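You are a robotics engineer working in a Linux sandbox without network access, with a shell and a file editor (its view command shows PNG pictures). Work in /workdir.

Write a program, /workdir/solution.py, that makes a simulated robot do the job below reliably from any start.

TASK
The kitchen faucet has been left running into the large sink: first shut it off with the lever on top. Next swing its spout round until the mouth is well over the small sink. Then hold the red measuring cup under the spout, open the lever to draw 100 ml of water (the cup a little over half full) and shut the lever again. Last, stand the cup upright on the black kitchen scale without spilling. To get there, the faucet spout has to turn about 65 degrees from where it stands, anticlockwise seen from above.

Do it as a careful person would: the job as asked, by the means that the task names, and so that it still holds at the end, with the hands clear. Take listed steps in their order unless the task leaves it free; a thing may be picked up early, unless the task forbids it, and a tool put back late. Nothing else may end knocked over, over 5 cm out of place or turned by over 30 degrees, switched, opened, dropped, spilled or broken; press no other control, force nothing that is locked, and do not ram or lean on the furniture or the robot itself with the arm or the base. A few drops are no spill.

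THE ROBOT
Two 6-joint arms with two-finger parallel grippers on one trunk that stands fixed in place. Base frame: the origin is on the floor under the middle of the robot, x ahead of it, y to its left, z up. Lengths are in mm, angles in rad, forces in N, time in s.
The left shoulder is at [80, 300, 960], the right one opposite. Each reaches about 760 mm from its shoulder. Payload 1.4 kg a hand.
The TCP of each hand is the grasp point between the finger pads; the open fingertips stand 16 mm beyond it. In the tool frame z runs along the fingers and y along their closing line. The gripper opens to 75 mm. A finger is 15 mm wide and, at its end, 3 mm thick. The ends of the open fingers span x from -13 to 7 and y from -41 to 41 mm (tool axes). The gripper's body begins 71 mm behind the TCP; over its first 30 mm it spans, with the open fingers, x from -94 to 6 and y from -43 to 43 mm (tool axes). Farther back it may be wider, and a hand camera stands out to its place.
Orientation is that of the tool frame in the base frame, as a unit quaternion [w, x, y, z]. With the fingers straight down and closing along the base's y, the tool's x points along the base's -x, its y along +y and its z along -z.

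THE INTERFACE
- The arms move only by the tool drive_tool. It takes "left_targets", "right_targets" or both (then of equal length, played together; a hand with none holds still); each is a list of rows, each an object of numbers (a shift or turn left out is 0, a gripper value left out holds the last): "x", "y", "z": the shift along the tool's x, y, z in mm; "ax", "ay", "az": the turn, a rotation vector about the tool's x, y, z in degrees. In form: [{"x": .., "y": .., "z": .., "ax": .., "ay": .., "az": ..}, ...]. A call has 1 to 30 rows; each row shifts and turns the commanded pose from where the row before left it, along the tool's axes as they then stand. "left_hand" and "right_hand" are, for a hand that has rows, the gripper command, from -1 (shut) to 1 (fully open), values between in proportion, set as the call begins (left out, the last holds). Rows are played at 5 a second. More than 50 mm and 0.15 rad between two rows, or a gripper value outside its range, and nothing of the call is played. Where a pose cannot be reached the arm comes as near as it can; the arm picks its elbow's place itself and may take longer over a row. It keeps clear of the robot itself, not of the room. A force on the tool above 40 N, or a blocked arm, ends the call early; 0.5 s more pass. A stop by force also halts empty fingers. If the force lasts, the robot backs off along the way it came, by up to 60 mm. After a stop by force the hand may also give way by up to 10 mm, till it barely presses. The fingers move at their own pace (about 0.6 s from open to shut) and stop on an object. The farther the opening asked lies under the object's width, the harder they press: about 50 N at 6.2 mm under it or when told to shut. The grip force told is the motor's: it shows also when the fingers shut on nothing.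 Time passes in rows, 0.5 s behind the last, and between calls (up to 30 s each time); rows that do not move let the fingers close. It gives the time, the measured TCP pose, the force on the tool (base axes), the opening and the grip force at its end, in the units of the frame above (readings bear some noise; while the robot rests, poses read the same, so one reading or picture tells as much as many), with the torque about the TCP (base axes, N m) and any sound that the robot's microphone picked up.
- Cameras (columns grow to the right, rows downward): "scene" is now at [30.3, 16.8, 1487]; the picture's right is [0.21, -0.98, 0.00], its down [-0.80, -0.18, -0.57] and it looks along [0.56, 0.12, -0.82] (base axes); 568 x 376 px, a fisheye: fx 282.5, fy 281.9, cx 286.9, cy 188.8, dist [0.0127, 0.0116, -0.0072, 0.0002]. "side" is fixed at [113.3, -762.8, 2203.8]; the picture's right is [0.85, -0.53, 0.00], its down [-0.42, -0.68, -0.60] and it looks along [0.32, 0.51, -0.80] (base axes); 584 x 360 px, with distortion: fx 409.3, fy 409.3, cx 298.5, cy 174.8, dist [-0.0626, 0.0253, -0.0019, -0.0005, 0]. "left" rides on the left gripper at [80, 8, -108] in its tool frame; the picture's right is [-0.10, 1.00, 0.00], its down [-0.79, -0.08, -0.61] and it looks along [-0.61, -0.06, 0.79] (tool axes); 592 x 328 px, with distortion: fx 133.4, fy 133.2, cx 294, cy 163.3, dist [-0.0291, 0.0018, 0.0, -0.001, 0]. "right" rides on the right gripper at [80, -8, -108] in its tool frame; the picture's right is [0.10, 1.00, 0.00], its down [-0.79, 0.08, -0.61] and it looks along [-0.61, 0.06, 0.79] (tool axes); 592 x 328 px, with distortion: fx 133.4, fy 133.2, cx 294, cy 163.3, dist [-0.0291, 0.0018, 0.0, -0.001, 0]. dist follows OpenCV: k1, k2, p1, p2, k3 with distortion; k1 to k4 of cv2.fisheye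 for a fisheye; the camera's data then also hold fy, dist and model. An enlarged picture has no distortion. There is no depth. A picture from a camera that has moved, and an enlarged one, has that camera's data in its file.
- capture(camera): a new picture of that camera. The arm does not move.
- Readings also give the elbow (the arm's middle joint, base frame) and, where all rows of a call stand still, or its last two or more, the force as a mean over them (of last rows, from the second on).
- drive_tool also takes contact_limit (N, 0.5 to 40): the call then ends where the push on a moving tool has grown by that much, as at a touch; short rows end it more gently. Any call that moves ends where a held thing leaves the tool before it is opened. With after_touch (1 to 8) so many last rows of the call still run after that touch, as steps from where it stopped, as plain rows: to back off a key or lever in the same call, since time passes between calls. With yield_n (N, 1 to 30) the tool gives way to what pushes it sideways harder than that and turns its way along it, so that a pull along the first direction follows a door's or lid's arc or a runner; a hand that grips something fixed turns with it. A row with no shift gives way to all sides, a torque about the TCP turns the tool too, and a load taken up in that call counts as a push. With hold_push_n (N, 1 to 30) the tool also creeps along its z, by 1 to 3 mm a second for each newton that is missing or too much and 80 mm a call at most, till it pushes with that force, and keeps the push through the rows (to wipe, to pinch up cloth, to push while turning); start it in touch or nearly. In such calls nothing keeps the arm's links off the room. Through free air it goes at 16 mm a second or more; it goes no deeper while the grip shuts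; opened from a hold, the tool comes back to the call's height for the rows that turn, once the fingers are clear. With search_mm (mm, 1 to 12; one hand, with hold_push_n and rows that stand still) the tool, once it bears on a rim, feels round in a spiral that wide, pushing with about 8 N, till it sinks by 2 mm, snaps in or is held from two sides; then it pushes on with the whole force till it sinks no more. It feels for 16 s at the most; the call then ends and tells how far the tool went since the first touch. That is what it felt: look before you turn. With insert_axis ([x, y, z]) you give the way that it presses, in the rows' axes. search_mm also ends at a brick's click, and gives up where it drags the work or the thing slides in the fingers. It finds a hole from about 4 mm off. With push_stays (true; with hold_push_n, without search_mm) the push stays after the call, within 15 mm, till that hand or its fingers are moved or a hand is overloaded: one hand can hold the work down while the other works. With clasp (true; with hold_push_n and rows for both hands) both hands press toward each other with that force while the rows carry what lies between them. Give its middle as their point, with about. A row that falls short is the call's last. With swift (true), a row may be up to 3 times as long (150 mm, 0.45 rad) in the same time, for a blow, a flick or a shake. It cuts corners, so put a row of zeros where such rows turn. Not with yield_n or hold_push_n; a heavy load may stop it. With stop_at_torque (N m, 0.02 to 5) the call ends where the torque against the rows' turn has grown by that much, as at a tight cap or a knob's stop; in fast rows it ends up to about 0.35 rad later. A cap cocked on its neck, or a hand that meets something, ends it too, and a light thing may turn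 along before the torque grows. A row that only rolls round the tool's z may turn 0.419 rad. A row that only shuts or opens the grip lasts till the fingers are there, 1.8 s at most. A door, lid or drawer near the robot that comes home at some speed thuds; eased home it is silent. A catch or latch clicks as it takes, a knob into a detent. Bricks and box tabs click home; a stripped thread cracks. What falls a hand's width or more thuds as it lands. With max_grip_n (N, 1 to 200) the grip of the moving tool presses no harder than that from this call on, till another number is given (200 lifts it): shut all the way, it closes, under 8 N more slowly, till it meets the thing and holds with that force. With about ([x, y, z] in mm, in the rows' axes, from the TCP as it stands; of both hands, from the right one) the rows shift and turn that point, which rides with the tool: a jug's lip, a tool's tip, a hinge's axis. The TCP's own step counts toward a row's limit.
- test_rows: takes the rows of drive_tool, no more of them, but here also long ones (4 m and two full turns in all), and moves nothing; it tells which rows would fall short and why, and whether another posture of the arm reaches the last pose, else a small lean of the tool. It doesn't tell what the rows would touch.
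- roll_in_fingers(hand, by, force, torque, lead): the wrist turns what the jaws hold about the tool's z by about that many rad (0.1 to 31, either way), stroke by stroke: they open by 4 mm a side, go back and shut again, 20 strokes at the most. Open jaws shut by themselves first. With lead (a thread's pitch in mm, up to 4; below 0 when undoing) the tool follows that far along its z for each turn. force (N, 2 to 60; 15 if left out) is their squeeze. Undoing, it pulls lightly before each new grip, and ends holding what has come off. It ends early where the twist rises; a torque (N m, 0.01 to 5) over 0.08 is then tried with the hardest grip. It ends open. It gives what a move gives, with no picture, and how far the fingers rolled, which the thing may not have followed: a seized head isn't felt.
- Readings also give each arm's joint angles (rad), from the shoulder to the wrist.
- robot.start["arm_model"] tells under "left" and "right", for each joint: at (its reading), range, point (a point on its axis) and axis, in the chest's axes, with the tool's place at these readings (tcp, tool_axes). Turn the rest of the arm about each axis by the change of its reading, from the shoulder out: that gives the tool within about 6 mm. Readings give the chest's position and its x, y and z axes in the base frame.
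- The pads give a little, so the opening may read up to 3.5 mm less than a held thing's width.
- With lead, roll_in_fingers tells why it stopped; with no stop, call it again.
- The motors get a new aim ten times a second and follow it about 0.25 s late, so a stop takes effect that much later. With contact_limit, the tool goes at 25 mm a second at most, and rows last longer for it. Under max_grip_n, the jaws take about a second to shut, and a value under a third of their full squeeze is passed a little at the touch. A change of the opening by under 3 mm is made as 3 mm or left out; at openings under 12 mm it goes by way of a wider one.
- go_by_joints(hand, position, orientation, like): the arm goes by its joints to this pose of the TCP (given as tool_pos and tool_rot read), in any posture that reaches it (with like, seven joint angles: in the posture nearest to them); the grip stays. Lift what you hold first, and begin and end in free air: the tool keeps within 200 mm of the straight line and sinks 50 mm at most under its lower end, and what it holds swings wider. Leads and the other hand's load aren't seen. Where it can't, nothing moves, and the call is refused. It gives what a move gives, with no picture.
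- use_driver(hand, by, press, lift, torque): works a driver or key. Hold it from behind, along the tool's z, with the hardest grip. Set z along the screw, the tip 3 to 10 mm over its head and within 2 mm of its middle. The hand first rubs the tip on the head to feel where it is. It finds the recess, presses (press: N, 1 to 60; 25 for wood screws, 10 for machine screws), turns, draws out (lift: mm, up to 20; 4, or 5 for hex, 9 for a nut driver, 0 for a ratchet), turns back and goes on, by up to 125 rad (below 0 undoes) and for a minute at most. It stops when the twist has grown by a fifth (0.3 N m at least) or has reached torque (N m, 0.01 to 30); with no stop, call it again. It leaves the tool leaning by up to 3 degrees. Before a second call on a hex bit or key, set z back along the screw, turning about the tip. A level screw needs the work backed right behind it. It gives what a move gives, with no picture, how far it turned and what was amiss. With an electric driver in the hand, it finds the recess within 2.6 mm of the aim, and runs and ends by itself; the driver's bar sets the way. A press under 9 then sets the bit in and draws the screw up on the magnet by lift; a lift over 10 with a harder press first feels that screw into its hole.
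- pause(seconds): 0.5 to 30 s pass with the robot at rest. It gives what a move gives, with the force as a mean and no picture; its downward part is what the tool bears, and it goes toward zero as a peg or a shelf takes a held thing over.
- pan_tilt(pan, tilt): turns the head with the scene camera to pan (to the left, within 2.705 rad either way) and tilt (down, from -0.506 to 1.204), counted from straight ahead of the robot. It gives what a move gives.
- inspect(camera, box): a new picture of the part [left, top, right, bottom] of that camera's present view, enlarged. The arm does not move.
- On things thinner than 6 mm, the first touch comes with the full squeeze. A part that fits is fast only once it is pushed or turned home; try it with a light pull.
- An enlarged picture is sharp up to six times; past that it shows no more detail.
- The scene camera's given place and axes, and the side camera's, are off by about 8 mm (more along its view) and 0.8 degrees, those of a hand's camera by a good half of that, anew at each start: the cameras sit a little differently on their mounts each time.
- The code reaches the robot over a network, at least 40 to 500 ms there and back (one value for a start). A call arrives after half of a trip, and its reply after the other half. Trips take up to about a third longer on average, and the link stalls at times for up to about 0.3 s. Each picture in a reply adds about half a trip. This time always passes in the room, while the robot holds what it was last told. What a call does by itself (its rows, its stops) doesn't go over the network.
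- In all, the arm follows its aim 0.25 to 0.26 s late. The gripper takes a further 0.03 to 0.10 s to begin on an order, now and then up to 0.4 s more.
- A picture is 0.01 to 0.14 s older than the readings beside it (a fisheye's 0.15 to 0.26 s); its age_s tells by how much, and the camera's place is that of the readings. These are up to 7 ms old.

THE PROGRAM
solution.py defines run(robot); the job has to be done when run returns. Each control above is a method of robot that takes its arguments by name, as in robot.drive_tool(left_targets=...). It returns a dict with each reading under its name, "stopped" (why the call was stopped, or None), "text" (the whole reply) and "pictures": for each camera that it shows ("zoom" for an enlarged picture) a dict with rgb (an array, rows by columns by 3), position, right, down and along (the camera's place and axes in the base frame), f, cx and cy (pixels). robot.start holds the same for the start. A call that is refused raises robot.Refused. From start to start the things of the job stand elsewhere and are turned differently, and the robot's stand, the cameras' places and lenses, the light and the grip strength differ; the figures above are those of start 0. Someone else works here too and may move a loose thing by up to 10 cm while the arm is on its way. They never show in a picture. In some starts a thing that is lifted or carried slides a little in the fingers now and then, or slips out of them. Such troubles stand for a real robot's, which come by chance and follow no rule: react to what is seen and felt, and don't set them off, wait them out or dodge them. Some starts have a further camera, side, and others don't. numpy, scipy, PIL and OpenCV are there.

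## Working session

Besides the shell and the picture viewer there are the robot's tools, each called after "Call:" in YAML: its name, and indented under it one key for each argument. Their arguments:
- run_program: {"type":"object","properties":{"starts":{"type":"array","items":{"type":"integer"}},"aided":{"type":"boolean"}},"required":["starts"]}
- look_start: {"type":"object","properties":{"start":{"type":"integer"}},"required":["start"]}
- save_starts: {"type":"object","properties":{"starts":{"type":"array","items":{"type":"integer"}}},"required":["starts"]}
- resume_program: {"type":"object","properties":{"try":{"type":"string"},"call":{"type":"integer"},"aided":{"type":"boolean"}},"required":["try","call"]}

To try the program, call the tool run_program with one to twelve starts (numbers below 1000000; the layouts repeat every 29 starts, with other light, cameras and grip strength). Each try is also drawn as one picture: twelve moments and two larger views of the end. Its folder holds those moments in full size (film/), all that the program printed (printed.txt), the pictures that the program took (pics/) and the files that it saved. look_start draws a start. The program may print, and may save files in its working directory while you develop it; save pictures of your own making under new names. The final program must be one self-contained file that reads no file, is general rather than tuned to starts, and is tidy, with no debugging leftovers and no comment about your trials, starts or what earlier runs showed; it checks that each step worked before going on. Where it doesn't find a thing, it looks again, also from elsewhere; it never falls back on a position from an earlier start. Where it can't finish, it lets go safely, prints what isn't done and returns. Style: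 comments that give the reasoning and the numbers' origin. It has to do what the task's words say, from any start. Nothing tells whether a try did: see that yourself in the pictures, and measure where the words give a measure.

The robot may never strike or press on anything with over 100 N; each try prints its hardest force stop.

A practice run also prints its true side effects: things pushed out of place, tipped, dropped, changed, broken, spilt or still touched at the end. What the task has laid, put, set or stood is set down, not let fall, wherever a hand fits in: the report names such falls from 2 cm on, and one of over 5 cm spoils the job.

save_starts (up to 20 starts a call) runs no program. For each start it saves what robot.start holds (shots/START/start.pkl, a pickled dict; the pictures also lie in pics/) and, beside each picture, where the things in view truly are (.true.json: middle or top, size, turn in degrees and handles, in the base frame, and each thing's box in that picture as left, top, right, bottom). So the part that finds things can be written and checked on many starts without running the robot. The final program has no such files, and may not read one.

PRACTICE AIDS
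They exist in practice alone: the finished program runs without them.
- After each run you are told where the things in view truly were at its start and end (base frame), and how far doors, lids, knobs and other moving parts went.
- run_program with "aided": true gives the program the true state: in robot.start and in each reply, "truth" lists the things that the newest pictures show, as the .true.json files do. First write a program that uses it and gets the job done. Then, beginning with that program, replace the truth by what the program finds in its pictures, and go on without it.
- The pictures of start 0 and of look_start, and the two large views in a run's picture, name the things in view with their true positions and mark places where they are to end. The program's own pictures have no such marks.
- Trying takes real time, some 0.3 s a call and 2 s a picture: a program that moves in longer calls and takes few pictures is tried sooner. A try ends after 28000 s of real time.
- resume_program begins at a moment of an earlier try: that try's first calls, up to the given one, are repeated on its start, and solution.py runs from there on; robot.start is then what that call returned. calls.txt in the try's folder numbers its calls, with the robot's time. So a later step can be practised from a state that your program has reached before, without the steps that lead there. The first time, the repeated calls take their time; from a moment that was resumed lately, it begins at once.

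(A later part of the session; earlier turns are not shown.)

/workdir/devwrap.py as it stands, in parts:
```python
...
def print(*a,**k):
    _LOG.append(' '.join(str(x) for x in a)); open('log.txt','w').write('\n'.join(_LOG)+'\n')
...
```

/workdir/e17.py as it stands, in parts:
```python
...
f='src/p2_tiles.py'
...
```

```bash
cd /workdir && for s in 241 244 247; do echo "=== $s"; cut -c1-110 runs/039_start$s/calls.txt | awk '{print}' | sed -n '60,215p' | awk '{printf "%s | ", substr($0,1,60)} END{print ""}' | cut -c1-7000; done | head -c 16000; echo; head -5 runs/039_start235/calls.txt
```

```text
=== 241
60 80.0 s drive_tool | 61 80.3 s capture | 62 80.8 s inspect | 63 86.0 s drive_tool | 64 86.3 s capture | 65 86.8 s inspect | 66 89.1 s drive_tool | 67 89.4 s capture | 68 89.9 s inspect | 69 92.8 s drive_tool | 70 95.4 s drive_tool | 71 95.7 s capture | 72 96.2 s inspect | 73 98.5 s drive_tool | 74 100.4 s pan_tilt | 75 101.7 s pause | 76 102.0 s capture | 77 102.4 s inspect | 78 106.0 s drive_tool | 79 106.3 s capture | 80 106.8 s inspect | 81 109.6 s drive_tool | 82 110.9 s drive_tool | 83 112.1 s drive_tool | 84 113.3 s drive_tool | 85 113.6 s capture | 86 114.1 s inspect | 87 116.3 s drive_tool | 88 116.6 s capture | 89 117.0 s inspect | 90 119.1 s drive_tool | 91 120.3 s drive_tool | 92 120.6 s capture | 93 121.1 s inspect | 94 123.1 s drive_tool | 95 123.5 s capture | 96 123.9 s inspect | 97 126.6 s drive_tool | 98 126.9 s capture | 99 127.4 s inspect | 100 128.2 s capture | 101 128.6 s inspect | 102 131.2 s drive_tool | 103 131.6 s capture | 104 132.0 s inspect | 105 134.1 s pan_tilt | 106 135.3 s pause | 107 135.8 s capture | 108 136.3 s inspect | 109 140.5 s drive_tool | 110 140.8 s capture | 111 141.3 s inspect | 112 141.7 s capture | 113 142.2 s inspect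 | 114 146.1 s drive_tool | 115 146.4 s capture | 116 146.9 s inspect | 117 149.9 s drive_tool | 118 150.2 s capture | 119 150.7 s inspect | 120 153.8 s drive_tool | 121 155.0 s drive_tool | 122 155.3 s capture | 123 155.8 s inspect | 124 158.1 s drive_tool | 125 159.3 s drive_tool | 126 159.7 s capture | 127 160.1 s inspect | 128 162.4 s drive_tool | 129 163.6 s drive_tool | 130 164.8 s drive_tool | 131 166.0 s drive_tool | 132 167.2 s drive_tool | 133 171.5 s drive_tool | 134 174.3 s pause | 135 177.5 s drive_tool | 136 182.3 s drive_tool | 137 182.6 s capture | 138 183.1 s inspect | 139 185.0 s pan_tilt | 140 186.3 s pause | 141 186.6 s capture | 142 187.1 s inspect | 143 189.4 s pan_tilt | 144 190.7 s pause | 145 191.0 s capture | 146 191.5 s inspect | 147 196.8 s drive_tool | 148 197.2 s capture | 149 197.6 s inspect | 150 198.1 s capture | 151 198.5 s inspect | 152 202.5 s drive_tool | 153 202.8 s capture | 154 203.2 s inspect | 155 204.7 s drive_tool | 156 210.4 s drive_tool | 157 213.2 s pause | 158 216.6 s drive_tool | 159 221.5 s drive_tool | 160 221.8 s capture | 161 222.2 s inspect | 162 224.2 s pan_tilt | 163 225.4 s pause | 164 225.7 s capture | 165 226.2 s inspect | 166 228.6 s pan_tilt | 167 229.9 s pause | 168 230.2 s capture | 169 230.6 s inspect | 170 236.0 s drive_tool | 171 236.3 s capture | 172 236.8 s inspect | 173 237.3 s capture | 174 237.7 s inspect | 175 241.8 s drive_tool | 176 242.1 s capture | 177 242.5 s inspect | 178 246.1 s drive_tool | 179 248.9 s pause | 180 252.3 s drive_tool | 181 257.2 s drive_tool | 182 257.5 s capture | 183 257.9 s inspect | 184 259.9 s pan_tilt | 185 261.2 s pause | 186 261.5 s capture | 187 261.9 s inspect | 188 266.7 s drive_tool | 189 267.0 s capture | 190 267.5 s inspect | 191 267.9 s capture | 192 268.4 s inspect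 | 193 271.2 s drive_tool | 194 271.5 s capture | 195 272.0 s inspect | 196 273.9 s drive_tool | 197 274.2 s capture | 198 274.7 s inspect | 199 275.4 s capture | 200 275.9 s inspect | 201 278.7 s drive_tool | 202 279.0 s capture | 203 279.5 s inspect | 204 281.7 s drive_tool | 205 284.7 s drive_tool | 206 287.3 s drive_tool | 207 288.8 s pan_tilt | 208 290.2 s pause | 209 290.6 s capture | 210 291.0 s inspect | 211 294.5 s drive_tool | 212 294.8 s capture | 213 295.2 s inspect | 214 298.1 s drive_tool | 215 299.3 s drive_tool | 
=== 244
60 66.5 s drive_tool | 61 68.9 s drive_tool | 62 69.1 s capture | 63 69.3 s inspect | 64 71.1 s drive_tool | 65 72.9 s pan_tilt | 66 74.0 s pause | 67 74.2 s capture | 68 74.4 s inspect | 69 77.8 s drive_tool | 70 77.9 s capture | 71 78.1 s inspect | 72 81.1 s drive_tool | 73 82.1 s drive_tool | 74 82.3 s capture | 75 82.5 s inspect | 76 84.4 s drive_tool | 77 84.6 s capture | 78 84.8 s inspect | 79 86.6 s drive_tool | 80 87.7 s drive_tool | 81 88.7 s drive_tool | 82 88.8 s capture | 83 89.0 s inspect | 84 90.9 s drive_tool | 85 92.0 s drive_tool | 86 93.0 s drive_tool | 87 93.1 s capture | 88 93.3 s inspect | 89 95.0 s drive_tool | 90 96.0 s drive_tool | 91 96.2 s capture | 92 96.4 s inspect | 93 99.0 s drive_tool | 94 99.2 s capture | 95 99.4 s inspect | 96 99.9 s capture | 97 100.1 s inspect | 98 102.5 s drive_tool | 99 102.6 s capture | 100 102.8 s inspect | 101 104.7 s pan_tilt | 102 105.8 s pause | 103 105.9 s capture | 104 106.1 s inspect | 105 109.8 s drive_tool | 106 109.9 s capture | 107 110.1 s inspect | 108 110.3 s capture | 109 110.5 s inspect | 110 114.2 s drive_tool | 111 114.4 s capture | 112 114.6 s inspect | 113 117.1 s drive_tool | 114 117.2 s capture | 115 117.5 s inspect | 116 120.5 s drive_tool | 117 121.6 s drive_tool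 | 118 121.7 s capture | 119 121.9 s inspect | 120 124.0 s drive_tool | 121 125.0 s drive_tool | 122 126.0 s drive_tool | 123 127.1 s drive_tool | 124 127.2 s capture | 125 127.4 s inspect | 126 128.7 s drive_tool | 127 129.7 s drive_tool | 128 130.8 s drive_tool | 129 130.9 s capture | 130 131.1 s inspect | 131 132.4 s drive_tool | 132 132.5 s capture | 133 132.7 s inspect | 134 134.8 s drive_tool | 135 135.8 s drive_tool | 136 136.8 s drive_tool | 137 137.9 s drive_tool | 138 138.9 s drive_tool | 139 140.0 s drive_tool | 140 144.0 s drive_tool | 141 146.6 s pause | 142 149.5 s drive_tool | 143 153.8 s drive_tool | 144 153.9 s capture | 145 154.1 s inspect | 146 155.8 s pan_tilt | 147 156.9 s pause | 148 157.0 s capture | 149 157.2 s inspect | 150 159.4 s pan_tilt | 151 160.5 s pause | 152 160.6 s capture | 153 160.8 s inspect | 154 165.4 s drive_tool | 155 165.6 s capture | 156 165.8 s inspect | 157 166.0 s capture | 158 166.2 s inspect | 159 169.9 s drive_tool | 160 170.0 s capture | 161 170.2 s inspect | 162 176.0 s drive_tool | 163 178.6 s pause | 164 181.7 s drive_tool | 165 185.9 s drive_tool | 166 186.0 s capture | 167 186.2 s inspect | 168 187.9 s pan_tilt | 169 189.0 s pause | 170 189.2 s capture | 171 189.4 s inspect | 172 191.5 s pan_tilt | 173 192.6 s pause | 174 192.7 s capture | 175 192.9 s inspect | 176 197.5 s drive_tool | 177 197.6 s capture | 178 197.8 s inspect | 179 198.1 s capture | 180 198.3 s inspect | 181 202.2 s drive_tool | 182 202.3 s capture | 183 202.5 s inspect | 184 206.7 s drive_tool | 185 209.3 s pause | 186 212.3 s drive_tool | 187 216.9 s drive_tool | 188 217.0 s capture | 189 217.2 s inspect | 190 218.9 s pan_tilt | 191 220.1 s pause | 192 220.2 s capture | 193 220.4 s inspect | 194 225.1 s drive_tool | 195 225.2 s capture | 196 225.4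 s inspect | 197 225.6 s capture | 198 225.8 s inspect | 199 228.1 s drive_tool | 200 228.2 s capture | 201 228.4 s inspect | 202 230.2 s drive_tool | 203 230.3 s capture | 204 230.5 s inspect | 205 231.0 s capture | 206 231.2 s inspect | 207 233.5 s drive_tool | 208 233.7 s capture | 209 233.8 s inspect | 210 235.8 s drive_tool | 211 238.5 s drive_tool | 212 240.9 s drive_tool | 213 242.2 s pan_tilt | 214 243.4 s pause | 215 243.5 s capture | 
=== 247
60 79.0 s drive_tool | 61 79.3 s capture | 62 79.8 s inspect | 63 82.1 s drive_tool | 64 83.9 s pan_tilt | 65 85.2 s pause | 66 85.4 s capture | 67 85.9 s inspect | 68 89.6 s drive_tool | 69 89.8 s capture | 70 90.2 s inspect | 71 93.3 s drive_tool | 72 94.5 s drive_tool | 73 95.7 s drive_tool | 74 96.8 s drive_tool | 75 97.1 s capture | 76 97.6 s inspect | 77 99.7 s drive_tool | 78 100.9 s drive_tool | 79 101.2 s capture | 80 101.6 s inspect | 81 103.7 s drive_tool | 82 104.8 s drive_tool | 83 106.0 s drive_tool | 84 106.4 s capture | 85 106.8 s inspect | 86 109.0 s drive_tool | 87 110.2 s drive_tool | 88 111.3 s drive_tool | 89 111.6 s capture | 90 112.0 s inspect | 91 115.0 s drive_tool | 92 115.3 s capture | 93 115.7 s inspect | 94 116.4 s capture | 95 116.8 s inspect | 96 119.6 s drive_tool | 97 119.8 s capture | 98 120.2 s inspect | 99 122.2 s pan_tilt | 100 123.4 s pause | 101 123.7 s capture | 102 124.1 s inspect | 103 129.0 s drive_tool | 104 129.3 s capture | 105 129.7 s inspect | 106 130.1 s capture | 107 130.5 s inspect | 108 135.0 s drive_tool | 109 135.2 s capture | 110 135.6 s inspect | 111 138.3 s drive_tool | 112 138.6 s capture | 113 139.0 s inspect | 114 142.2 s drive_tool | 115 143.4 s drive_tool | 116 143.7 s capture | 117 144.1 s inspect | 118 146.1 s drive_tool | 119 146.4 s capture | 120 146.8 s inspect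 | 121 148.1 s drive_tool | 122 148.4 s capture | 123 148.8 s inspect | 124 150.8 s drive_tool | 125 151.9 s drive_tool | 126 153.1 s drive_tool | 127 154.2 s drive_tool | 128 155.4 s drive_tool | 129 159.6 s drive_tool | 130 162.4 s pause | 131 166.0 s drive_tool | 132 170.8 s drive_tool | 133 171.1 s capture | 134 171.6 s inspect | 135 173.6 s pan_tilt | 136 174.8 s pause | 137 175.1 s capture | 138 175.5 s inspect | 139 178.0 s pan_tilt | 140 179.2 s pause | 141 179.5 s capture | 142 179.9 s inspect | 143 185.4 s drive_tool | 144 185.7 s capture | 145 186.2 s inspect | 146 186.6 s capture | 147 187.0 s inspect | 148 192.1 s drive_tool | 149 192.4 s capture | 150 192.8 s inspect | 151 194.1 s drive_tool | 152 195.5 s drive_tool | 153 199.8 s drive_tool | 154 202.6 s pause | 155 206.3 s drive_tool | 156 211.1 s drive_tool | 157 211.3 s capture | 158 211.7 s inspect | 159 213.7 s pan_tilt | 160 215.1 s pause | 161 215.3 s capture | 162 215.8 s inspect | 163 218.2 s pan_tilt | 164 219.5 s pause | 165 219.8 s capture | 166 220.2 s inspect | 167 226.0 s drive_tool | 168 226.3 s capture | 169 226.7 s inspect | 170 227.1 s capture | 171 227.5 s inspect | 172 233.4 s drive_tool | 173 233.8 s capture | 174 234.1 s inspect | 175 238.4 s drive_tool | 176 241.2 s pause | 177 244.8 s drive_tool | 178 249.5 s drive_tool | 179 249.9 s capture | 180 250.3 s inspect | 181 252.3 s pan_tilt | 182 253.5 s pause | 183 253.8 s capture | 184 254.2 s inspect | 185 256.5 s pan_tilt | 186 257.8 s pause | 187 258.2 s capture | 188 258.6 s inspect | 189 264.3 s drive_tool | 190 264.6 s capture | 191 264.9 s inspect | 192 265.4 s capture | 193 265.8 s inspect | 194 271.6 s drive_tool | 195 271.9 s capture | 196 272.2 s inspect | 197 273.6 s drive_tool | 198 274.8 s drive_tool | 199 276.1 s drive_tool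 | 200 278.8 s drive_tool | 201 281.6 s pause | 202 285.1 s drive_tool | 203 290.0 s drive_tool | 204 290.3 s capture | 205 290.8 s inspect | 206 292.7 s pan_tilt | 207 293.9 s pause | 208 294.2 s capture | 209 294.6 s inspect | 210 299.1 s drive_tool | 211 299.4 s capture | 212 299.8 s inspect | 213 300.2 s capture | 214 300.6 s inspect | 215 303.0 s drive_tool | 

1 3.6 s drive_tool
2 6.8 s drive_tool
3 8.0 s pan_tilt
4 9.1 s pause
5 9.2 s capture
```

```bash
cd /workdir && grep -n "^def \|^class \|    def " solution.py; sed -n '/^def run/,$p' solution.py
```

```text
15:class Trouble(Exception):
24:def turn(vector):
29:def turn_of(matrix):
34:def heading(yaw):
40:def bearing(vector):
44:def capped(values, limit):
49:def grid(*axes):
54:class Pose:
57:    def __init__(self, p=(0, 0, 0), R=np.eye(3)):
60:    def __call__(self, points):
63:    def __matmul__(self, other):
66:    def inverse(self):
69:    def moved(self, shift, rotation=(0, 0, 0)):
73:    def towards(self, other, share):
76:    def distance(self, other):
83:def camera_pose(picture):
89:class View:
92:    def __init__(self, picture, pose):
102:    def project(self, points, pose=None):
118:    def sees(self, points, margin=4):
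125:    def scale(self, points):
129:    def values(self, image, points):
134:def sample(image, pixels):
144:def disc(radius):
160:def tile_joints():
183:class Crossings:
186:    def __init__(self, view, reach):
200:        def cut(offset):
208:    def misses(self, pose):
212:    def best_change(self, steps, slack):
224:    def snap(self):
236:def cuts_at(views, start, change, reach):
242:def fit_joints(views, start, change, doubt):
249:        def misses(c):
272:def locate(views, mm, degrees):
287:def find_kitchen(picture):
292:    def spots(image, fine, coarse):
332:def patches(mask, weights):
340:def red_blobs(view, dim=0.36):
350:def fit_cup(view, pixels, guess, doubt):
356:    def posed(c):
360:    def misses(c):
370:def find_cup(view, floor=0):
385:def match_cup(view, blobs, expected, doubt):
395:def is_on_scale(cup):
399:def track_cup(view, last):
410:def darkness(view):
416:def coloured(view):
422:def find_scale(view, last=None):
448:def find_clutter(view):
456:def spout_point(angle, radius, height):
463:def find_spout(view):
478:def find_fingertips(view):
500:def lever_point(angle, from_tip):
505:def find_lever(view):
510:    def contrast(points, across):
531:def inner_radius(height):
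535:def find_level(view, cup):
550:    def on_wall(rise):
568:def volume(level):
579:def hand(position, yaw, pitch):
596:class Bump(Trouble):
600:class Link:
603:    def __init__(self, robot):
606:    def call(self, control, **arguments):
611:    def capture(self, camera):
614:    def enlarge(self, camera, view, pixel, half):
623:class Head:
624:    def __init__(self, link):
628:    def face(self, pan, tilt):
634:    def look(self, point, radius):
648:class Arm:
652:    def __init__(self, link, side):
663:    def reading(self):
668:    def opening(self):
671:    def force(self):
674:    def pose(self):
679:    def as_read(self, pose):
684:    def joints(self, pose, least_bend=12):
699:    def forward(self, angles):
707:    def room(self, *poses):
712:    def straight(self, point):
716:    def waiting_pose(self, yaw=0, aside=0):
722:    def play(self, commands, grip=None, **options):
744:    def led(self, angles):
748:    def follow(self, path, grip=None, touching=False):
762:    def move(self, *goals, pace=40, by_joints=False, **options):
779:    def settle(self, goal, within=1.5):
786:    def retreat(self):
794:    def grip(self, value, **options):
797:    def view(self, point, half):
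802:    def sight(self, point=None, radius=0):
824:    def place(self, goal, within=2.5, pace=25):
834:    def calibrate(self):
842:        def misses(shift):
855:class Faucet:
864:    def __init__(self, arm, head):
872:    def see_lever(self):
881:    def pinch(self, angle):
899:    def angle(self):
904:    def drive(self, aims):
917:    def shut(self):
931:    def let_go(self):
942:    def shut_off(self):
952:    def take_hold(self):
962:    def draw(self, rows):
970:    def see_spout(self):
979:    def swing_spout(self):
989:    def push_spout(self, start, target):
993:        def beside(angle):
997:        def above(angle):
1023:class Cup:
1031:    def __init__(self, arm, head):
1041:    def looks(self):
1051:    def search(self):
1067:    def is_far(self, foot):
1071:    def approach(self, foot, yaw, far):
1079:    def choose_yaw(self, foot):
1087:        def cost(yaw):
1088:            def overlap(points, ahead, behind, half_width):
1101:    def reach_for(self, cup, yaw, far):
1122:    def grasp(self, cup, yaw):
1138:    def draw_nearer(self, foot, yaw):
1146:    def pick_up(self):
1162:    def is_held(self):
1167:    def see_held(self):
1179:    def check(self):
1183:    def has_slid(self):
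1189:    def carrying(self, foot, yaw):
1199:    def short_of(self, foot, yaw, back):
1203:    def way_under(self, spout):
1218:    def hold_under(self, spout):
1227:    def pour_off(self, spout):
1238:    def measure(self):
1257:    def set_down(self, foot, yaw):
1271:    def hover(self, foot, yaw):
1283:    def put_back(self):
1289:    def put_on_scale(self):
1311:def get_ready(link, head, arms):
1334:def gauge(cup):
1347:def fill(faucet, cup):
1379:def serve(faucet, cup):
1388:def succeeds(*actions):
1400:def run(robot):
def run(robot):
    link = Link(robot)
    head, left, right = Head(link), Arm(link, "left"), Arm(link, "right")
    faucet, cup = Faucet(left, head), Cup(right, head)
    steps = [("find the sink", lambda: get_ready(link, head, (left, right))),
             ("shut the faucet off", faucet.shut_off),
             ("swing the spout over the small sink", faucet.swing_spout),
             ("draw 100 ml and stand the cup on the scale", lambda: serve(faucet, cup))]
    for done, (_, step) in enumerate(steps):
        # Each step begins by looking how things stand, so it can be tried again.
        for _ in range(4):
            if succeeds(step):
                break
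            succeeds(faucet.let_go, right.retreat)
        else:
            succeeds(cup.put_back)
            print("not done:", "; ".join(name for name, _ in steps[done:]))
            return
    print(f"done: the cup stands on the scale with about {cup.water:.0f} ml")
```

```bash
cd /workdir && sed -n '1023,1398p' solution.py
```

```text
class Cup:
    """The right hand's work with the cup."""

    # The cup is taken from the side, 56 mm above its foot. With the fingers pointing 26 degrees
    # down, the camera under the hand stays 17 mm above the counter.
    GRIP_HEIGHT, GRIP_PITCH = 56, 26
    CARRY_HEIGHT = 95    # of the cup's foot: above the other things on the counter

    def __init__(self, arm, head):
        self.arm, self.head = arm, head
        self.held = None        # while the cup is held: its pose in tool axes
        self.taken = None       # that pose as it was picked up
        self.home = None        # where that was, and the hand's yaw then
        self.bias = Pose()      # from the outline's fit in the hand camera to that pose
        self.unloaded = None    # the arm's droop without the cup
        self.water = 0          # in ml; None till it has been measured anew
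        self.scale, self.clutter = None, np.zeros((0, 3))

    def looks(self):
        """Views of the counter beside the sinks: from the head, with the arm in several places in
        case it hides something, and then from the empty hand."""
        for yaw, aside in ((0, 0), (-35, -130), (40, 260)):
            self.arm.move(self.arm.waiting_pose(yaw, aside))
            yield self.head.look(np.array([-200, -650, 0]), 480)
        for y in () if self.held else (-520, -700):
            self.arm.move(hand([-430, y, 200], 0, 45), by_joints=True)
            yield self.arm.sight(np.array([-220, y, 0]), 230)[1]

    def search(self):
        """Find the scale, other things on the counter and, unless it is held, the standing cup,
        whose pose is given."""
        scale = None
        for view in self.looks():
            scale = scale or find_scale(view) or self.scale and find_scale(view, self.scale)
            if not scale:
                continue
            self.scale, self.clutter = scale, find_clutter(view)
            cup = find_cup(view, SCALE_SIZE[2])
            if not cup or (np.abs(scale.inverse()(cup.p)) > SCALE_SIZE / 2 - 10)[:2].any():
                cup = find_cup(view)
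            if cup or self.held:
                return cup
        raise Trouble("the red cup isn't found standing" if scale else "the scale isn't found")

    def is_far(self, foot):
        """Whether a cup at foot is near or past the 708 mm that the arm reaches with that grip."""
        return np.linalg.norm((self.arm.link.kitchen(foot) - self.arm.base)[:2]) > 690

    def approach(self, foot, yaw, far):
        """The hand's poses on the way to a cup at foot. At the second, the fingertips are still
        12 mm above its rim; from there on the steps are short, as each is made without seeing."""
        # The fingertips of a flatter hand at the rim reach 40 mm farther; its camera clears by 9.
        height, pitch, short = (71, 15, 5) if far else (self.GRIP_HEIGHT, self.GRIP_PITCH, 0)
        return [hand(foot + (height + up) * Z - (short + back) * heading(yaw), yaw, pitch)
                for back, up in ((115, 80), (50, 48), (45, 22), (27, 5), (0, 0))]

    def choose_yaw(self, foot):
        """From which way the hand goes to a cup at foot: in reach, clear of other things, and
        otherwise straight from the shoulder."""
        straight, far = self.arm.straight(foot), self.is_far(foot)
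        slab = np.zeros((0, 3))
        if self.scale and foot[2] < SCALE_SIZE[2] / 2:
            slab = self.scale(grid(np.r_[-1:1.1:0.1], np.r_[-1:1.1:0.1], [0]) * SCALE_SIZE / 2)

        def cost(yaw):
            def overlap(points, ahead, behind, half_width):
                x, y, _ = ((points - foot) @ turn(yaw * Z)).T
                gap = np.maximum(np.maximum(x - ahead, -behind - x), np.abs(y) - half_width)
                return np.max(20 - gap, initial=0)

            # The hand is 110 mm wide; only its camera, 130 mm behind the TCP, hangs as low as the
            # scale. Touching weighs more than turning, and a joint near its limit most.
            touch = overlap(self.clutter, 16, 260, 55) + overlap(slab, -115, 220, 22)
            strain = max(0, 6 - self.arm.room(*self.approach(foot, yaw, far)))
            return abs(yaw - straight) + 4 * touch + 30 * strain

        return min(straight + np.r_[-60:61:5], key=cost)

    def reach_for(self, cup, yaw, far):
        """Bring the open fingers round the cup, looking at it before each step. Gives its pose, or
        None where it has been moved or is lost from sight."""
        self.arm.move(self.approach(cup.p, yaw, far)[0], by_joints=True, grip=1)
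        # A moved cup may stand beside or behind a finger, so only upward is sure to be free.
        self.arm.way_out = (0, 65), (60, 110)
        for stage, leeway in ((1, 30), (2, 15), (3, 10), (4, 8), (4, 8), (4, 5), (4, 5)):
            seen = track_cup(self.arm.sight()[0], cup)
            if not seen or cup.distance(seen)[0] > leeway:    # more than looks differ from there
                break
            cup, goal = seen, self.approach(seen.p, yaw, far)[stage]
            # At full stretch the hand may stay 7 mm short: its tips still pass the cup's axis.
            off = np.abs(goal.inverse()(self.arm.pose().p))
            if stage == 4 and (off < (3, 3, 7 if far else 3)).all():
                self.arm.way_out = BACK_AND_UP
                return cup
            self.arm.move(goal, pace=20)
            self.arm.settle(goal, 2)
        self.arm.retreat()
        return None

    def grasp(self, cup, yaw):
        """Shut the fingers on the standing cup. Tells whether they met it."""
        self.unloaded = self.arm.droop.copy()
        self.arm.grip(-1, max_grip_n=20)    # thin plastic; 20 N carry it full
        if not 54 < self.arm.opening() < 69:    # it is 61 to 65 mm wide there
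            self.arm.grip(1)
            self.arm.retreat()
            return False
        # As it still stands, the cup is known to be upright: that corrects later looks at it.
        wide = self.arm.sight()[0]
        self.held = self.arm.pose().inverse() @ (track_cup(wide, cup) or cup)
        self.taken, self.home = self.held, (cup.p, yaw)
        if not is_on_scale(cup):    # there its mirror image would spoil the outline
            self.bias = self.see_held().inverse() @ self.held
        return True

    def draw_nearer(self, foot, yaw):
        """Stand the held cup 80 mm back along the hand's way. It stays just clear of the counter,
        because the hold by its rim is weak."""
        way = [self.carrying(foot + 10 * Z - back * heading(yaw), yaw) for back in (8, 80)]
        self.arm.move(*way, pace=12)
        self.check()
        self.set_down(foot - 80 * heading(yaw), yaw)

    def pick_up(self):
        for _ in range(5):
            cup = self.search()
            yaw, far = self.choose_yaw(cup.p), self.is_far(cup.p)
            cup = self.reach_for(cup, yaw, far)
            if not cup or not self.grasp(cup, yaw):
                continue
            if far:
                self.draw_nearer(cup.p, yaw)
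                continue
            raised = self.carrying(cup.p + 45 * Z, yaw)
            self.arm.move(raised, self.short_of(cup.p, yaw, 55), pace=25)
            self.arm.way_out = ()
            return self.check()
        raise Trouble("the cup can't be gripped")

    def is_held(self):
        if self.held and self.arm.opening() < 45:    # the fingers go on shutting once it is gone
            self.held = self.water = None
        return bool(self.held)

    def see_held(self):
        """The held cup's pose in tool axes, as its outline gives it."""
        if not self.is_held():
            raise Trouble("the cup has slipped out of the hand")
        for half in ([150, 83], [230, 128]):
            view = self.arm.view(self.held(35 * Z), half)
            blobs = red_blobs(view, dim=0)    # the fingers shade its rim
            cup = match_cup(view, blobs, self.held, PINCHED)
            if cup:
                return cup
        raise Trouble("the cup isn't seen in the hand")

    def check(self):
        """See that the cup is still held, and how it now sits in the fingers."""
        self.held = self.see_held() @ self.bias

    def has_slid(self):
        """Whether the cup has slid so far that it may leave the pads or the hand hide its mouth."""
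        ends = grid([0], [0], [0, CUP_HEIGHT])
        return (np.linalg.norm(self.held(ends) - self.taken(ends), axis=1).max() > 15
                or self.held.distance(self.taken)[1] > 12)

    def carrying(self, foot, yaw):
        """The hand's pose that holds the cup upright with its foot at a point. A cup that has
        turned in the fingers is left leaning, if the camera would else sink as low as its foot."""
        R = hand(foot, yaw, self.GRIP_PITCH).R
        R = Rotation.align_vectors([Z], [R @ self.held.R[:, 2]])[0].as_matrix() @ R
        for _ in range(20):
            if (R @ (self.arm.mount.p - self.held.p))[2] < 26:    # the camera is a 20 mm cube
                R = turn(heading(yaw + 90)) @ R
        return Pose(foot - R @ self.held.p, R)

    def short_of(self, foot, yaw, back):
        """The hand's pose that has the cup at carrying height, so far back from a point."""
        return self.carrying([*foot[:2], self.CARRY_HEIGHT] - back * heading(yaw), yaw)

    def way_under(self, spout):
        """The hand's poses above the sink, before the spout and under it."""
        nozzle = spout_point(spout, NOZZLE_RADIUS, 0)
        yaw = self.arm.straight(nozzle)
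        # A flatter hand reaches farther; the cup then leans 12 degrees or more, which half a cup
        # bears. The gripper's body tops the TCP by 108 mm, so the TCP goes 14 mm down into the
        # sink: the body then passes under the nozzle, wherever the cup sits in the fingers.
        for pitch, short in ((14, 0), (12, 3), (10, 6), (8, 10), (6, 14)):
            under = hand(nozzle - short * heading(yaw) - 14 * Z, yaw, pitch)
            under = under.moved(-(under.R @ self.held(CUP_HEIGHT * Z)) * [1, 1, 0])
            if self.arm.room(under) > 8:
                break
        return (self.carrying(nozzle - 100 * heading(yaw) + 70 * Z, yaw),
                under.moved(12 * Z - 42 * heading(yaw)), under)

    def hold_under(self, spout):
        self.arm.move(self.way_under(spout)[0], pace=35)
        self.check()
        self.arm.sight()
        self.arm.way_out = (42, 12), (90, 140)    # between the nozzle and the sink's front wall
        self.arm.move(*self.way_under(spout)[1:], pace=25)
        self.check()
        self.arm.settle(self.way_under(spout)[2], 4)    # from inside the sink too few tiles show

    def pour_off(self, spout):
        """Tip the cup slowly over the small sink till it keeps about half of what is wanted."""
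        upright = self.way_under(spout)[0]
        self.arm.move(upright, pace=35)
        self.check()
        self.arm.sight()
        self.water = None
        self.arm.move(upright @ Pose(R=turn(-75 * Z)), pace=12)
        self.arm.link.call("pause", seconds=3)
        self.arm.move(upright, pace=25)

    def measure(self):
        """Hold the cup where the head sees into it past the fingers, and note the water in it. It
        stays unknown where the hand hides it."""
        self.arm.retreat()
        place = self.arm.link.kitchen.inverse()([310, -100, 1030])
        for pitch in (self.GRIP_PITCH, self.GRIP_PITCH - 9):    # a flatter hand hides less
            self.arm.move(hand(place, 100, pitch), pace=35)
            self.check()
            cup = self.arm.pose() @ self.held
            view = self.head.look(cup(40 * Z), 70)
            # The level is told from the far rim, which lies in shade; a finger may cut the cup up.
            parts = red_blobs(view, dim=0)
            if parts:
                cup, misfit = fit_cup(view, np.concatenate(parts), cup, (20, 20, 20, 4, 4, 0))
                level = find_level(view, cup)
                if misfit < 1.2 and level is not None:
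                    self.water = volume(level)
                    return

    def set_down(self, foot, yaw):
        """From just above, lower the cup till it stands, let go and draw the hand back."""
        arm = self.arm
        # Without the lead for its weight, and aimed 6 mm too low, the cup bears with about 1 N.
        arm.droop = self.unloaded
        for depth in (6, 12, 18):
            arm.move(self.carrying(foot - depth * Z, yaw), pace=5, touching=True)
            arm.sight()
            if (arm.pose() @ self.held)(CUP)[:, 2].min() < foot[2] + 3:
                break
        arm.grip(1)
        self.held = None
        arm.retreat()

    def hover(self, foot, yaw):
        """Bring the cup 18 mm above a point. Gives the hand camera's view from there."""
        self.arm.move(self.short_of(foot, yaw, 70), pace=35)
        self.check()
        self.arm.sight()
        self.arm.way_out = BACK_AND_UP
        self.arm.move(self.carrying(foot + 50 * Z, yaw), pace=25)
        self.check()
        view = self.arm.place(self.carrying(foot + 18 * Z, yaw), within=4, pace=15)[0]
        self.check()
        return view

    def put_back(self):
        """Stand a held cup where it was picked up."""
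        if self.is_held():
            self.hover(*self.home)
            self.set_down(*self.home)

    def put_on_scale(self):
        """Stand the cup on the middle of the pan, and see from the head that it does."""
        for _ in range(4):
            if not self.is_held():
                self.pick_up()
            pan = self.scale(PAN)
            yaw = self.choose_yaw(pan)
            seen = find_scale(self.hover(pan, yaw), self.scale)
            if seen and np.linalg.norm(seen(PAN) - pan) < 25:    # else someone has moved the scale
                self.set_down(pan, yaw)
            self.arm.retreat()
            cup = self.search()
            if not self.held and is_on_scale(cup) and cup.distance(self.scale)[0] < 50:
                return
        raise Trouble("the cup doesn't come to stand on the scale")


# ------------------------------------------------------------------------------------- the job

WANTED = 100    # ml


def get_ready(link, head, arms):
    """Raise the arms, find the kitchen and calibrate the hand cameras."""
    for arm in arms:
        # Hanging fingers are lifted above the counter before they swing forward.
        start = arm.pose()
        if start.p[2] < COUNTER_HEIGHT + 70:
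            arm.move(start.moved((COUNTER_HEIGHT + 80 - start.p[2]) * Z))
        arm.move(arm.waiting_pose(), by_joints=True, grip=1)
    for pan in (0, 0.45, -0.45, 0.9, -0.9):
        head.face(pan, 0.75)
        kitchen = find_kitchen(link.capture("scene"))
        if kitchen:
            break
    else:
        raise Trouble("the sink isn't found")
    link.kitchen = kitchen
    for arm in arms:
        for yaw in (25, 45, -20):
            if arm.calibrate():
                break
            arm.move(arm.waiting_pose(yaw), by_joints=True)


def gauge(cup):
    """The ml in the cup. It is picked up if need be, and anew where it has slid in the fingers."""
    for _ in range(3):
        if not cup.is_held():
            cup.pick_up()
        if cup.water is None:
            cup.measure()
        if cup.water is not None and not cup.has_slid():
            return cup.water
        cup.put_back()
    raise Trouble("the water in the cup can't be seen")


def fill(faucet, cup):
    """Draw the water in short pulses and come up to 100 ml from below. What a pulse brings tells
    how long the next is to be."""
    per_row, dry = 7.0, 0    # ml a row, taken on the high side till it has been measured
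    for _ in range(12):
        water = gauge(cup)
        if WANTED - 5 <= water <= WANTED + 10:
            return
        faucet.swing_spout()
        if water > WANTED:
            cup.pour_off(faucet.spout)
            continue
        # The flow varies by 15 in 100, so only a small rest is drawn in full. The lever's ways up
        # and down let through as much as a row and a half.
        missing = WANTED - water
        rows = int(np.clip(round(max(0.7 * missing, min(missing, 25)) / per_row - 1.5), 1, 20))
        cup.hold_under(faucet.spout)
        faucet.take_hold()
        cup.water = None
        faucet.draw(rows)
        per_row = max(gauge(cup) - water, 0) / (rows + 1.5)
        print(f"the cup holds {cup.water:.0f} ml")
        dry += per_row < 0.5
        if dry == 3:
            raise Trouble("no water comes into the cup")
        if not 2.5 < per_row < 6:
            change = np.clip((4.5 - per_row) / 1.4, -2, 2)    # a degree adds 1.4 ml a row
            faucet.open_aim = min(faucet.open_aim + change, 14)
            per_row = max(per_row + 1.4 * change, 5)
    raise Trouble("the water doesn't come to 100 ml")


def serve(faucet, cup):
    """Fill the cup, leave the faucet as it is to stay and stand the cup on the scale."""
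    fill(faucet, cup)
    faucet.swing_spout()
    faucet.shut_off()
    faucet.arm.move(faucet.arm.waiting_pose(), by_joints=True)
    cup.put_on_scale()


def succeeds(*actions):
    """Do each action, whatever became of those before it. Tells whether all went well."""
    well = True
    for action in actions:
        try:
            action()
        except Exception as trouble:    # of whatever kind: the hands must still get to let go
            print(f"trouble: {trouble!r}")
            well = False
    return well
```

```bash
cd /workdir && for d in runs/038* runs/039*; do python3 - "$d" <<'E'
import sys
d=sys.argv[1]
m={'drive_tool':'d','capture':'c','inspect':'i','pan_tilt':'H','pause':'p','go_by_joints':'J','test_rows':'t'}
s=''.join(m.get(l.split()[3],'?') for l in open(d+'/calls.txt') if len(l.split())>3)
s=s.replace('Hpci','[H]').replace('ci','o')
print(d[-3:],len(s),s)
E
done
```

```text
223 170 ddddHpcoodoododdoddddodddododdddddddddoo[H]dododododdod[H]dodddoddododdddodoodo[H]doododdddoddoddodddddddpddo[H][H]doododpddo[H][H]doododpddo[H][H]ddddooddoododoododdd[H]
224 157 ddHpcoodoodododdoddddddddddddddooodododododdod[H]doddodododdodoodo[H]doododododdoddddddddddpddo[H][H]doododpddo[H][H]doododpddo[H][H]ddddoooddoododoododdd[H]
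225 157 ddHpcoodoodododdoddddddddddddddoo[H]dododododdod[H]doddododododoodo[H]doodododdoddodddddddddpddo[H][H]doododpddo[H][H]doododpddo[H][H]ddddooddoododoododdd[H]
226 163 ddHpcoodoododdododdddddddddddddoo[H]dododododdod[H]dododdodododoodo[H]doodododdoddodddddddddpddo[H][H]doododdddpddo[H][H]doododdddpddo[H][H]ddddooddoododoododdd[H]
227 167 ddddHpcoododoodododdodddddddddddddddddooodododododdod[H]doddododododoodo[H]doodododododdddddddddddddpddo[H][H]doododpddo[H][H]doododpddo[H][H]ddddooddoodododoododdd[H]
228 162 ddHpcoodoododdoddodddoddoddddddddddddoo[H]dododododdod[H]doddododdododoodo[H]doodododdododdddddddpddo[H][H]doododpddo[H][H]doododpddo[H][H]ddddooddoododoododdd[H]
229 166 ddHpcoodoodododdoddddodddddddddddddoo[H]dodododododdod[H]doddddododododoodo[H]doododdddoddoddodddddddpddo[H][H]doododpddo[H][H]doododpddo[H][H]ddddooddoododoododdd[H]
230 164 ddHpcoodoodododdododdddddddddddddoo[H]dododododdod[H]doddoddodododoodo[H]doododododdodddddddddddpddo[H][H]doododdddpddo[H][H]doododpddo[H][H]ddddooddoododoododdd[H]
231 174 ddHpcoodoodododdddodddodddddddddddddoo[H]dododododdod[H]doddoddododdodododddoddodoodo[H]doodododdododddddddddpddo[H][H]doododpddo[H][H]doododpddo[H][H]ddddooddoododoododdd[H]
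232 170 ddddHpcoodoododdoddddodddoddddddddddddoo[H]doddodododdod[H]dodododododoodo[H]doodododdoddodddodddoddddddpddo[H][H]doododpddo[H][H]doododpddo[H][H]ddddooddoododdoododdd[H]
233 159 ddHpcoodoododdodododddddddddddddddoo[H]dododododdod[H]doddododdododoodo[H]doodododdoddodddddddpddo[H][H]doododpddo[H][H]doododpddo[H][H]ddddooddoododoododdd[H]
234 157 ddddHpcoodoodododdoddddddddddddoo[H]dododododdod[H]doddodddodododoodo[H]doodododdoddoddddddpddo[H][H]doododpddo[H][H]doododpddo[H][H]ddddooddoododdoododdd[H]
235 174 ddHpcoodoododdoddoddddddddddddddddoo[H]dododododdod[H]dodddoddododdoddodododoodo[H]doododdddoddododddddddddddpddo[H][H]doododpddo[H][H]doododpddo[H][H]ddddooddoododoododdd[H]
236 168 ddHpcoodoodododddoddddddddddddddddoo[H]dododododdod[H]doddddodododdodoodo[H]doododddoddodddoddddddddpddo[H][H]doododdpddo[H][H]doododpddo[H][H]ddddooddoodododoododdd[H]
237 161 ddHpcoodoodododdodddoddodddddddddddoo[H]dododododdod[H]doddodododdodoodo[H]doodododdodddodddddddpddo[H][H]doododpddo[H][H]doododpddo[H][H]ddddooddoododoododdd[H]
238 158 ddHpcoodoodododddodddddddddddoo[H]dododododdod[H]doddoddoddoddodoodo[H]doodododdoddoddddddddpddo[H][H]doododpddo[H][H]doododdpddo[H][H]ddddooddoododoododdd[H]
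239 161 ddHpcoodoodododdodddddddddddddddoo[H]doddodododdod[H]doddoddododdodoodo[H]doododododdoddddddddddpddo[H][H]doododpddo[H][H]doododpddo[H][H]ddddooddoododoododdd[H]
240 166 ddHpcoodoodododddoddddddddddddddoo[H]dododododdod[H]doddodododdoddodoodo[H]doododddoddoddodddddddddddpddo[H][H]doododpddo[H][H]doododpddo[H][H]ddddooddoododoododdd[H]
241 197 ddddHpcoodoodoododdodddodddoddddddddoo[H]dodddodododdod[H]doddddododdododoodo[H]doodododdoddoddddddpddo[H][H]doododdpddo[H][H]doododpddo[H]doododoododdd[H]doddododododoodo[H]ddddooddoododoododdd[H]
242 165 ddHpcoodoodododdodddddddddddddddoo[H]dododododdod[H]doddddoddoddddododoodo[H]doodododdododddodddddddpddo[H][H]doododpddo[H][H]doododpddo[H][H]ddddooddoododoododdd[H]
243 167 ddHpcoodoodododdodddddddddddddddoo[H]doddddodododdod[H]doddododdododdodoodo[H]doodododdoddddodddddddddpddo[H][H]doododpddo[H][H]doododpddo[H][H]ddddooddoododoododdd[H]
244 208 ddHpcoodoodododdoddddddddddddddoo[H]doddodododdod[H]doddododddodddoddodoodo[H]doodododdoddddodddododddddddpddo[H][H]doododpddo[H][H]doododpddo[H]doododoododdd[H]doddoddoddododdodoodo[H]ddddooddoododoododdd[H]
247 213 ddHpcoodoodododdoddddddddddddddoo[H]dododododdod[H]doddddoddodddodddodoodo[H]doodododdodododdddddpddo[H][H]doododddpddo[H][H]doododpddo[H][H]doododdddpddo[H]doododoododddododdododododoodo[H]ddddooddoododoododdd[H]
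248 171 ddHpcoodoodododddodddddddddddddddoo[H]doddododododdod[H]doddoddodddododdodoodo[H]doododododdodddddddpddo[H][H]doododddpddo[H][H]doododddpddo[H][H]ddddooddoodododoododdd[H]
```

View /workdir/runs/039_start244/film.png

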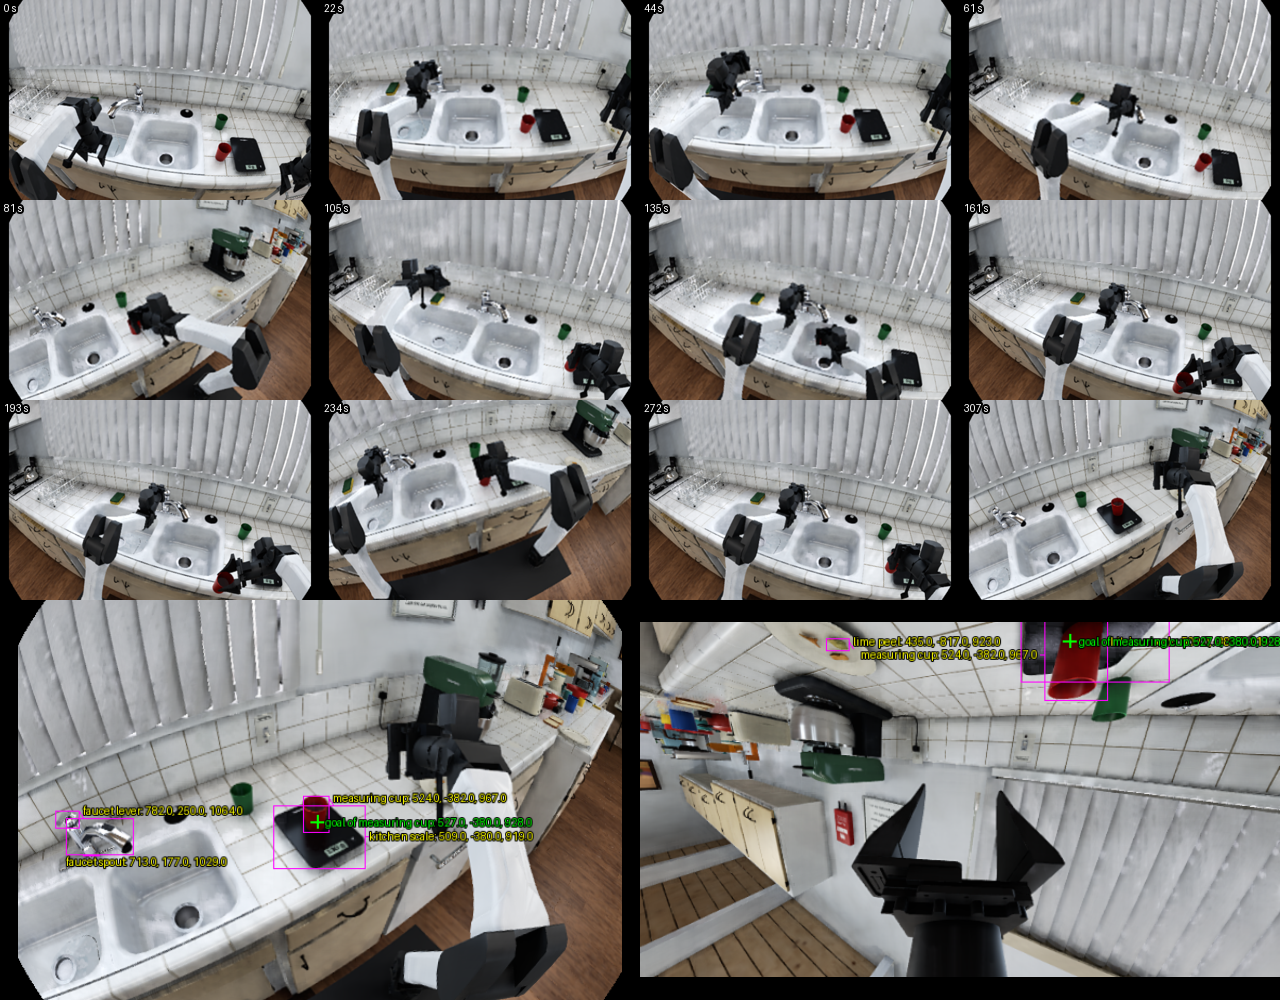

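```bash
cd /workdir && ls runs/039_start244/pics | grep -v json | tr '\n' ' ' | head -c 3000; echo; python3 - <<'E'
import glob,cv2,numpy as np,re
rows=[]
for s in (241,244,247,239):
    d=f'runs/039_start{s}'
    fs=sorted(glob.glob(d+'/pics/*_right.png'))
    print(s,[f.split('/')[-1][:3] for f in fs])
E
```

```text
000_left.png 000_right.png 000_scene.png 000_side.png 006_scene.png 007_left.png 008_zoom.png 009_right.png 010_zoom.png 013_left.png 014_zoom.png 015_left.png 016_zoom.png 018_left.png 019_zoom.png 022_left.png 023_zoom.png 026_left.png 027_zoom.png 046_left.png 047_zoom.png 048_left.png 049_zoom.png 053_scene.png 054_zoom.png 056_left.png 057_zoom.png 061_left.png 062_zoom.png 065_left.png 066_zoom.png 068_left.png 069_zoom.png 073_scene.png 074_zoom.png 078_scene.png 079_zoom.png 081_right.png 082_zoom.png 086_right.png 087_zoom.png 089_right.png 090_zoom.png 095_right.png 096_zoom.png 101_right.png 102_zoom.png 105_right.png 106_zoom.png 109_right.png 110_zoom.png 111_right.png 112_zoom.png 114_right.png 115_zoom.png 119_scene.png 120_zoom.png 122_right.png 123_zoom.png 124_right.png 125_zoom.png 128_right.png 129_zoom.png 131_left.png 132_zoom.png 136_left.png 137_zoom.png 143_left.png 144_zoom.png 148_left.png 149_zoom.png 151_left.png 152_zoom.png 166_right.png 167_zoom.png 170_scene.png 171_zoom.png 174_scene.png 175_zoom.png 177_right.png 178_zoom.png 179_right.png 180_zoom.png 183_right.png 184_zoom.png 190_right.png 191_zoom.png 194_scene.png 195_zoom.png 198_scene.png 199_zoom.png 201_right.png 202_zoom.png 203_right.png 204_zoom.png 206_right.png 207_zoom.png 213_right.png 214_zoom.png 218_scene.png 219_zoom.png 221_right.png 222_zoom.png 223_right.png 224_zoom.png 226_right.png 227_zoom.png 229_right.png 230_zoom.png 231_right.png 232_zoom.png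 235_right.png 236_zoom.png 242_scene.png 243_zoom.png 245_right.png 246_zoom.png 249_right.png 250_zoom.png 253_right.png 254_zoom.png 258_right.png 259_zoom.png 261_right.png 262_zoom.png 265_right.png 266_zoom.png 268_right.png 269_zoom.png 270_right.png 271_zoom.png 273_right.png 274_zoom.png 278_scene.png 279_zoom.png 284_left.png 285_zoom.png 286_left.png 287_zoom.png 291_right.png 292_zoom.png 293_right.png 294_zoom.png 296_right.png 297_zoom.png 299_right.png 300_zoom.png 301_right.png 302_zoom.png 304_right.png 305_zoom.png 312_scene.png 313_zoom.png 
241 ['000', '012', '095', '102', '106', '110', '114', '117', '119', '123', '130', '132', '136', '162', '173', '175', '179', '187', '199', '201', '204', '212', '219', '221', '224', '227', '229', '233', '244', '248', '251', '254', '258', '261', '263', '266', '283', '285', '288', '291', '293', '296']
244 ['000', '009', '081', '086', '089', '095', '101', '105', '109', '111', '114', '122', '124', '128', '166', '177', '179', '183', '190', '201', '203', '206', '213', '221', '223', '226', '229', '231', '235', '245', '249', '253', '258', '261', '265', '268', '270', '273', '291', '293', '296', '299', '301', '304']
247 ['000', '009', '082', '089', '094', '100', '105', '109', '111', '115', '122', '124', '128', '156', '168', '170', '174', '183', '195', '197', '201', '208', '219', '221', '224', '235', '242', '244', '247', '250', '252', '256', '264', '268', '271', '274', '278', '281', '283', '286', '302', '305', '308', '311', '313', '316']
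239 ['000', '009', '082', '087', '091', '095', '099', '103', '105', '108', '116', '118', '122', '152', '163', '165', '169', '176', '187', '189', '192', '199', '221', '223', '226', '229', '231', '235']
```

```bash
cd /workdir && python3 - <<'E'
import cv2,numpy as np
sel={241:(123,162,187,212,221,266),244:(114,166,190,213,223,273),247:(115,156,183,208,235,286),239:(108,152,176,199,223,229)}
rows=[]
for s,ns in sel.items():
    r=[]
    for n in ns:
        im=cv2.imread(f'runs/039_start{s}/pics/{n+1:03d}_zoom.png')
        im=cv2.resize(im,(300,166),interpolation=cv2.INTER_AREA)
        cv2.putText(im,f'{s}:{n}',(3,14),0,.5,(0,255,255),2); r.append(im)
    rows.append(np.hstack(r))
cv2.imwrite('v/slides039.png',np.vstack(rows))
E
```

```text
[ WARN:0@0.095] global loadsave.cpp:275 findDecoder imread_('runs/039_start247/pics/157_zoom.png'): can't open/read file: check file path/integrity
Traceback (most recent call last):
  File "<stdin>", line 8, in <module>
cv2.error: OpenCV(4.12.0) /io/opencv/modules/imgproc/src/resize.cpp:4208: error: (-215:Assertion failed) !ssize.empty() in function 'resize'
```

View /workdir/v/slides039.png

```text
The path /workdir/v/slides039.png does not exist. Please provide a valid path.
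```

```bash
cd /workdir && python3 - <<'E'
import cv2,numpy as np,glob
sel={241:(123,162,187,212,221,266),244:(114,166,190,213,223,273),247:(115,156,183,208,235,286),239:(108,152,176,199,223,229)}
rows=[]
for s,ns in sel.items():
    r=[]
    zs=sorted(glob.glob(f'runs/039_start{s}/pics/*_zoom.png'))
    for n in ns:
        f=next(z for z in zs if int(z.split('/')[-1][:3])>n)
        im=cv2.resize(cv2.imread(f),(300,166),interpolation=cv2.INTER_AREA)
        cv2.putText(im,f'{s}:{f.split("/")[-1][:3]}',(3,14),0,.5,(0,255,255),2); r.append(im)
    rows.append(np.hstack(r))
cv2.imwrite('v/slides039.png',np.vstack(rows))
E
```

```text
(no output)
```

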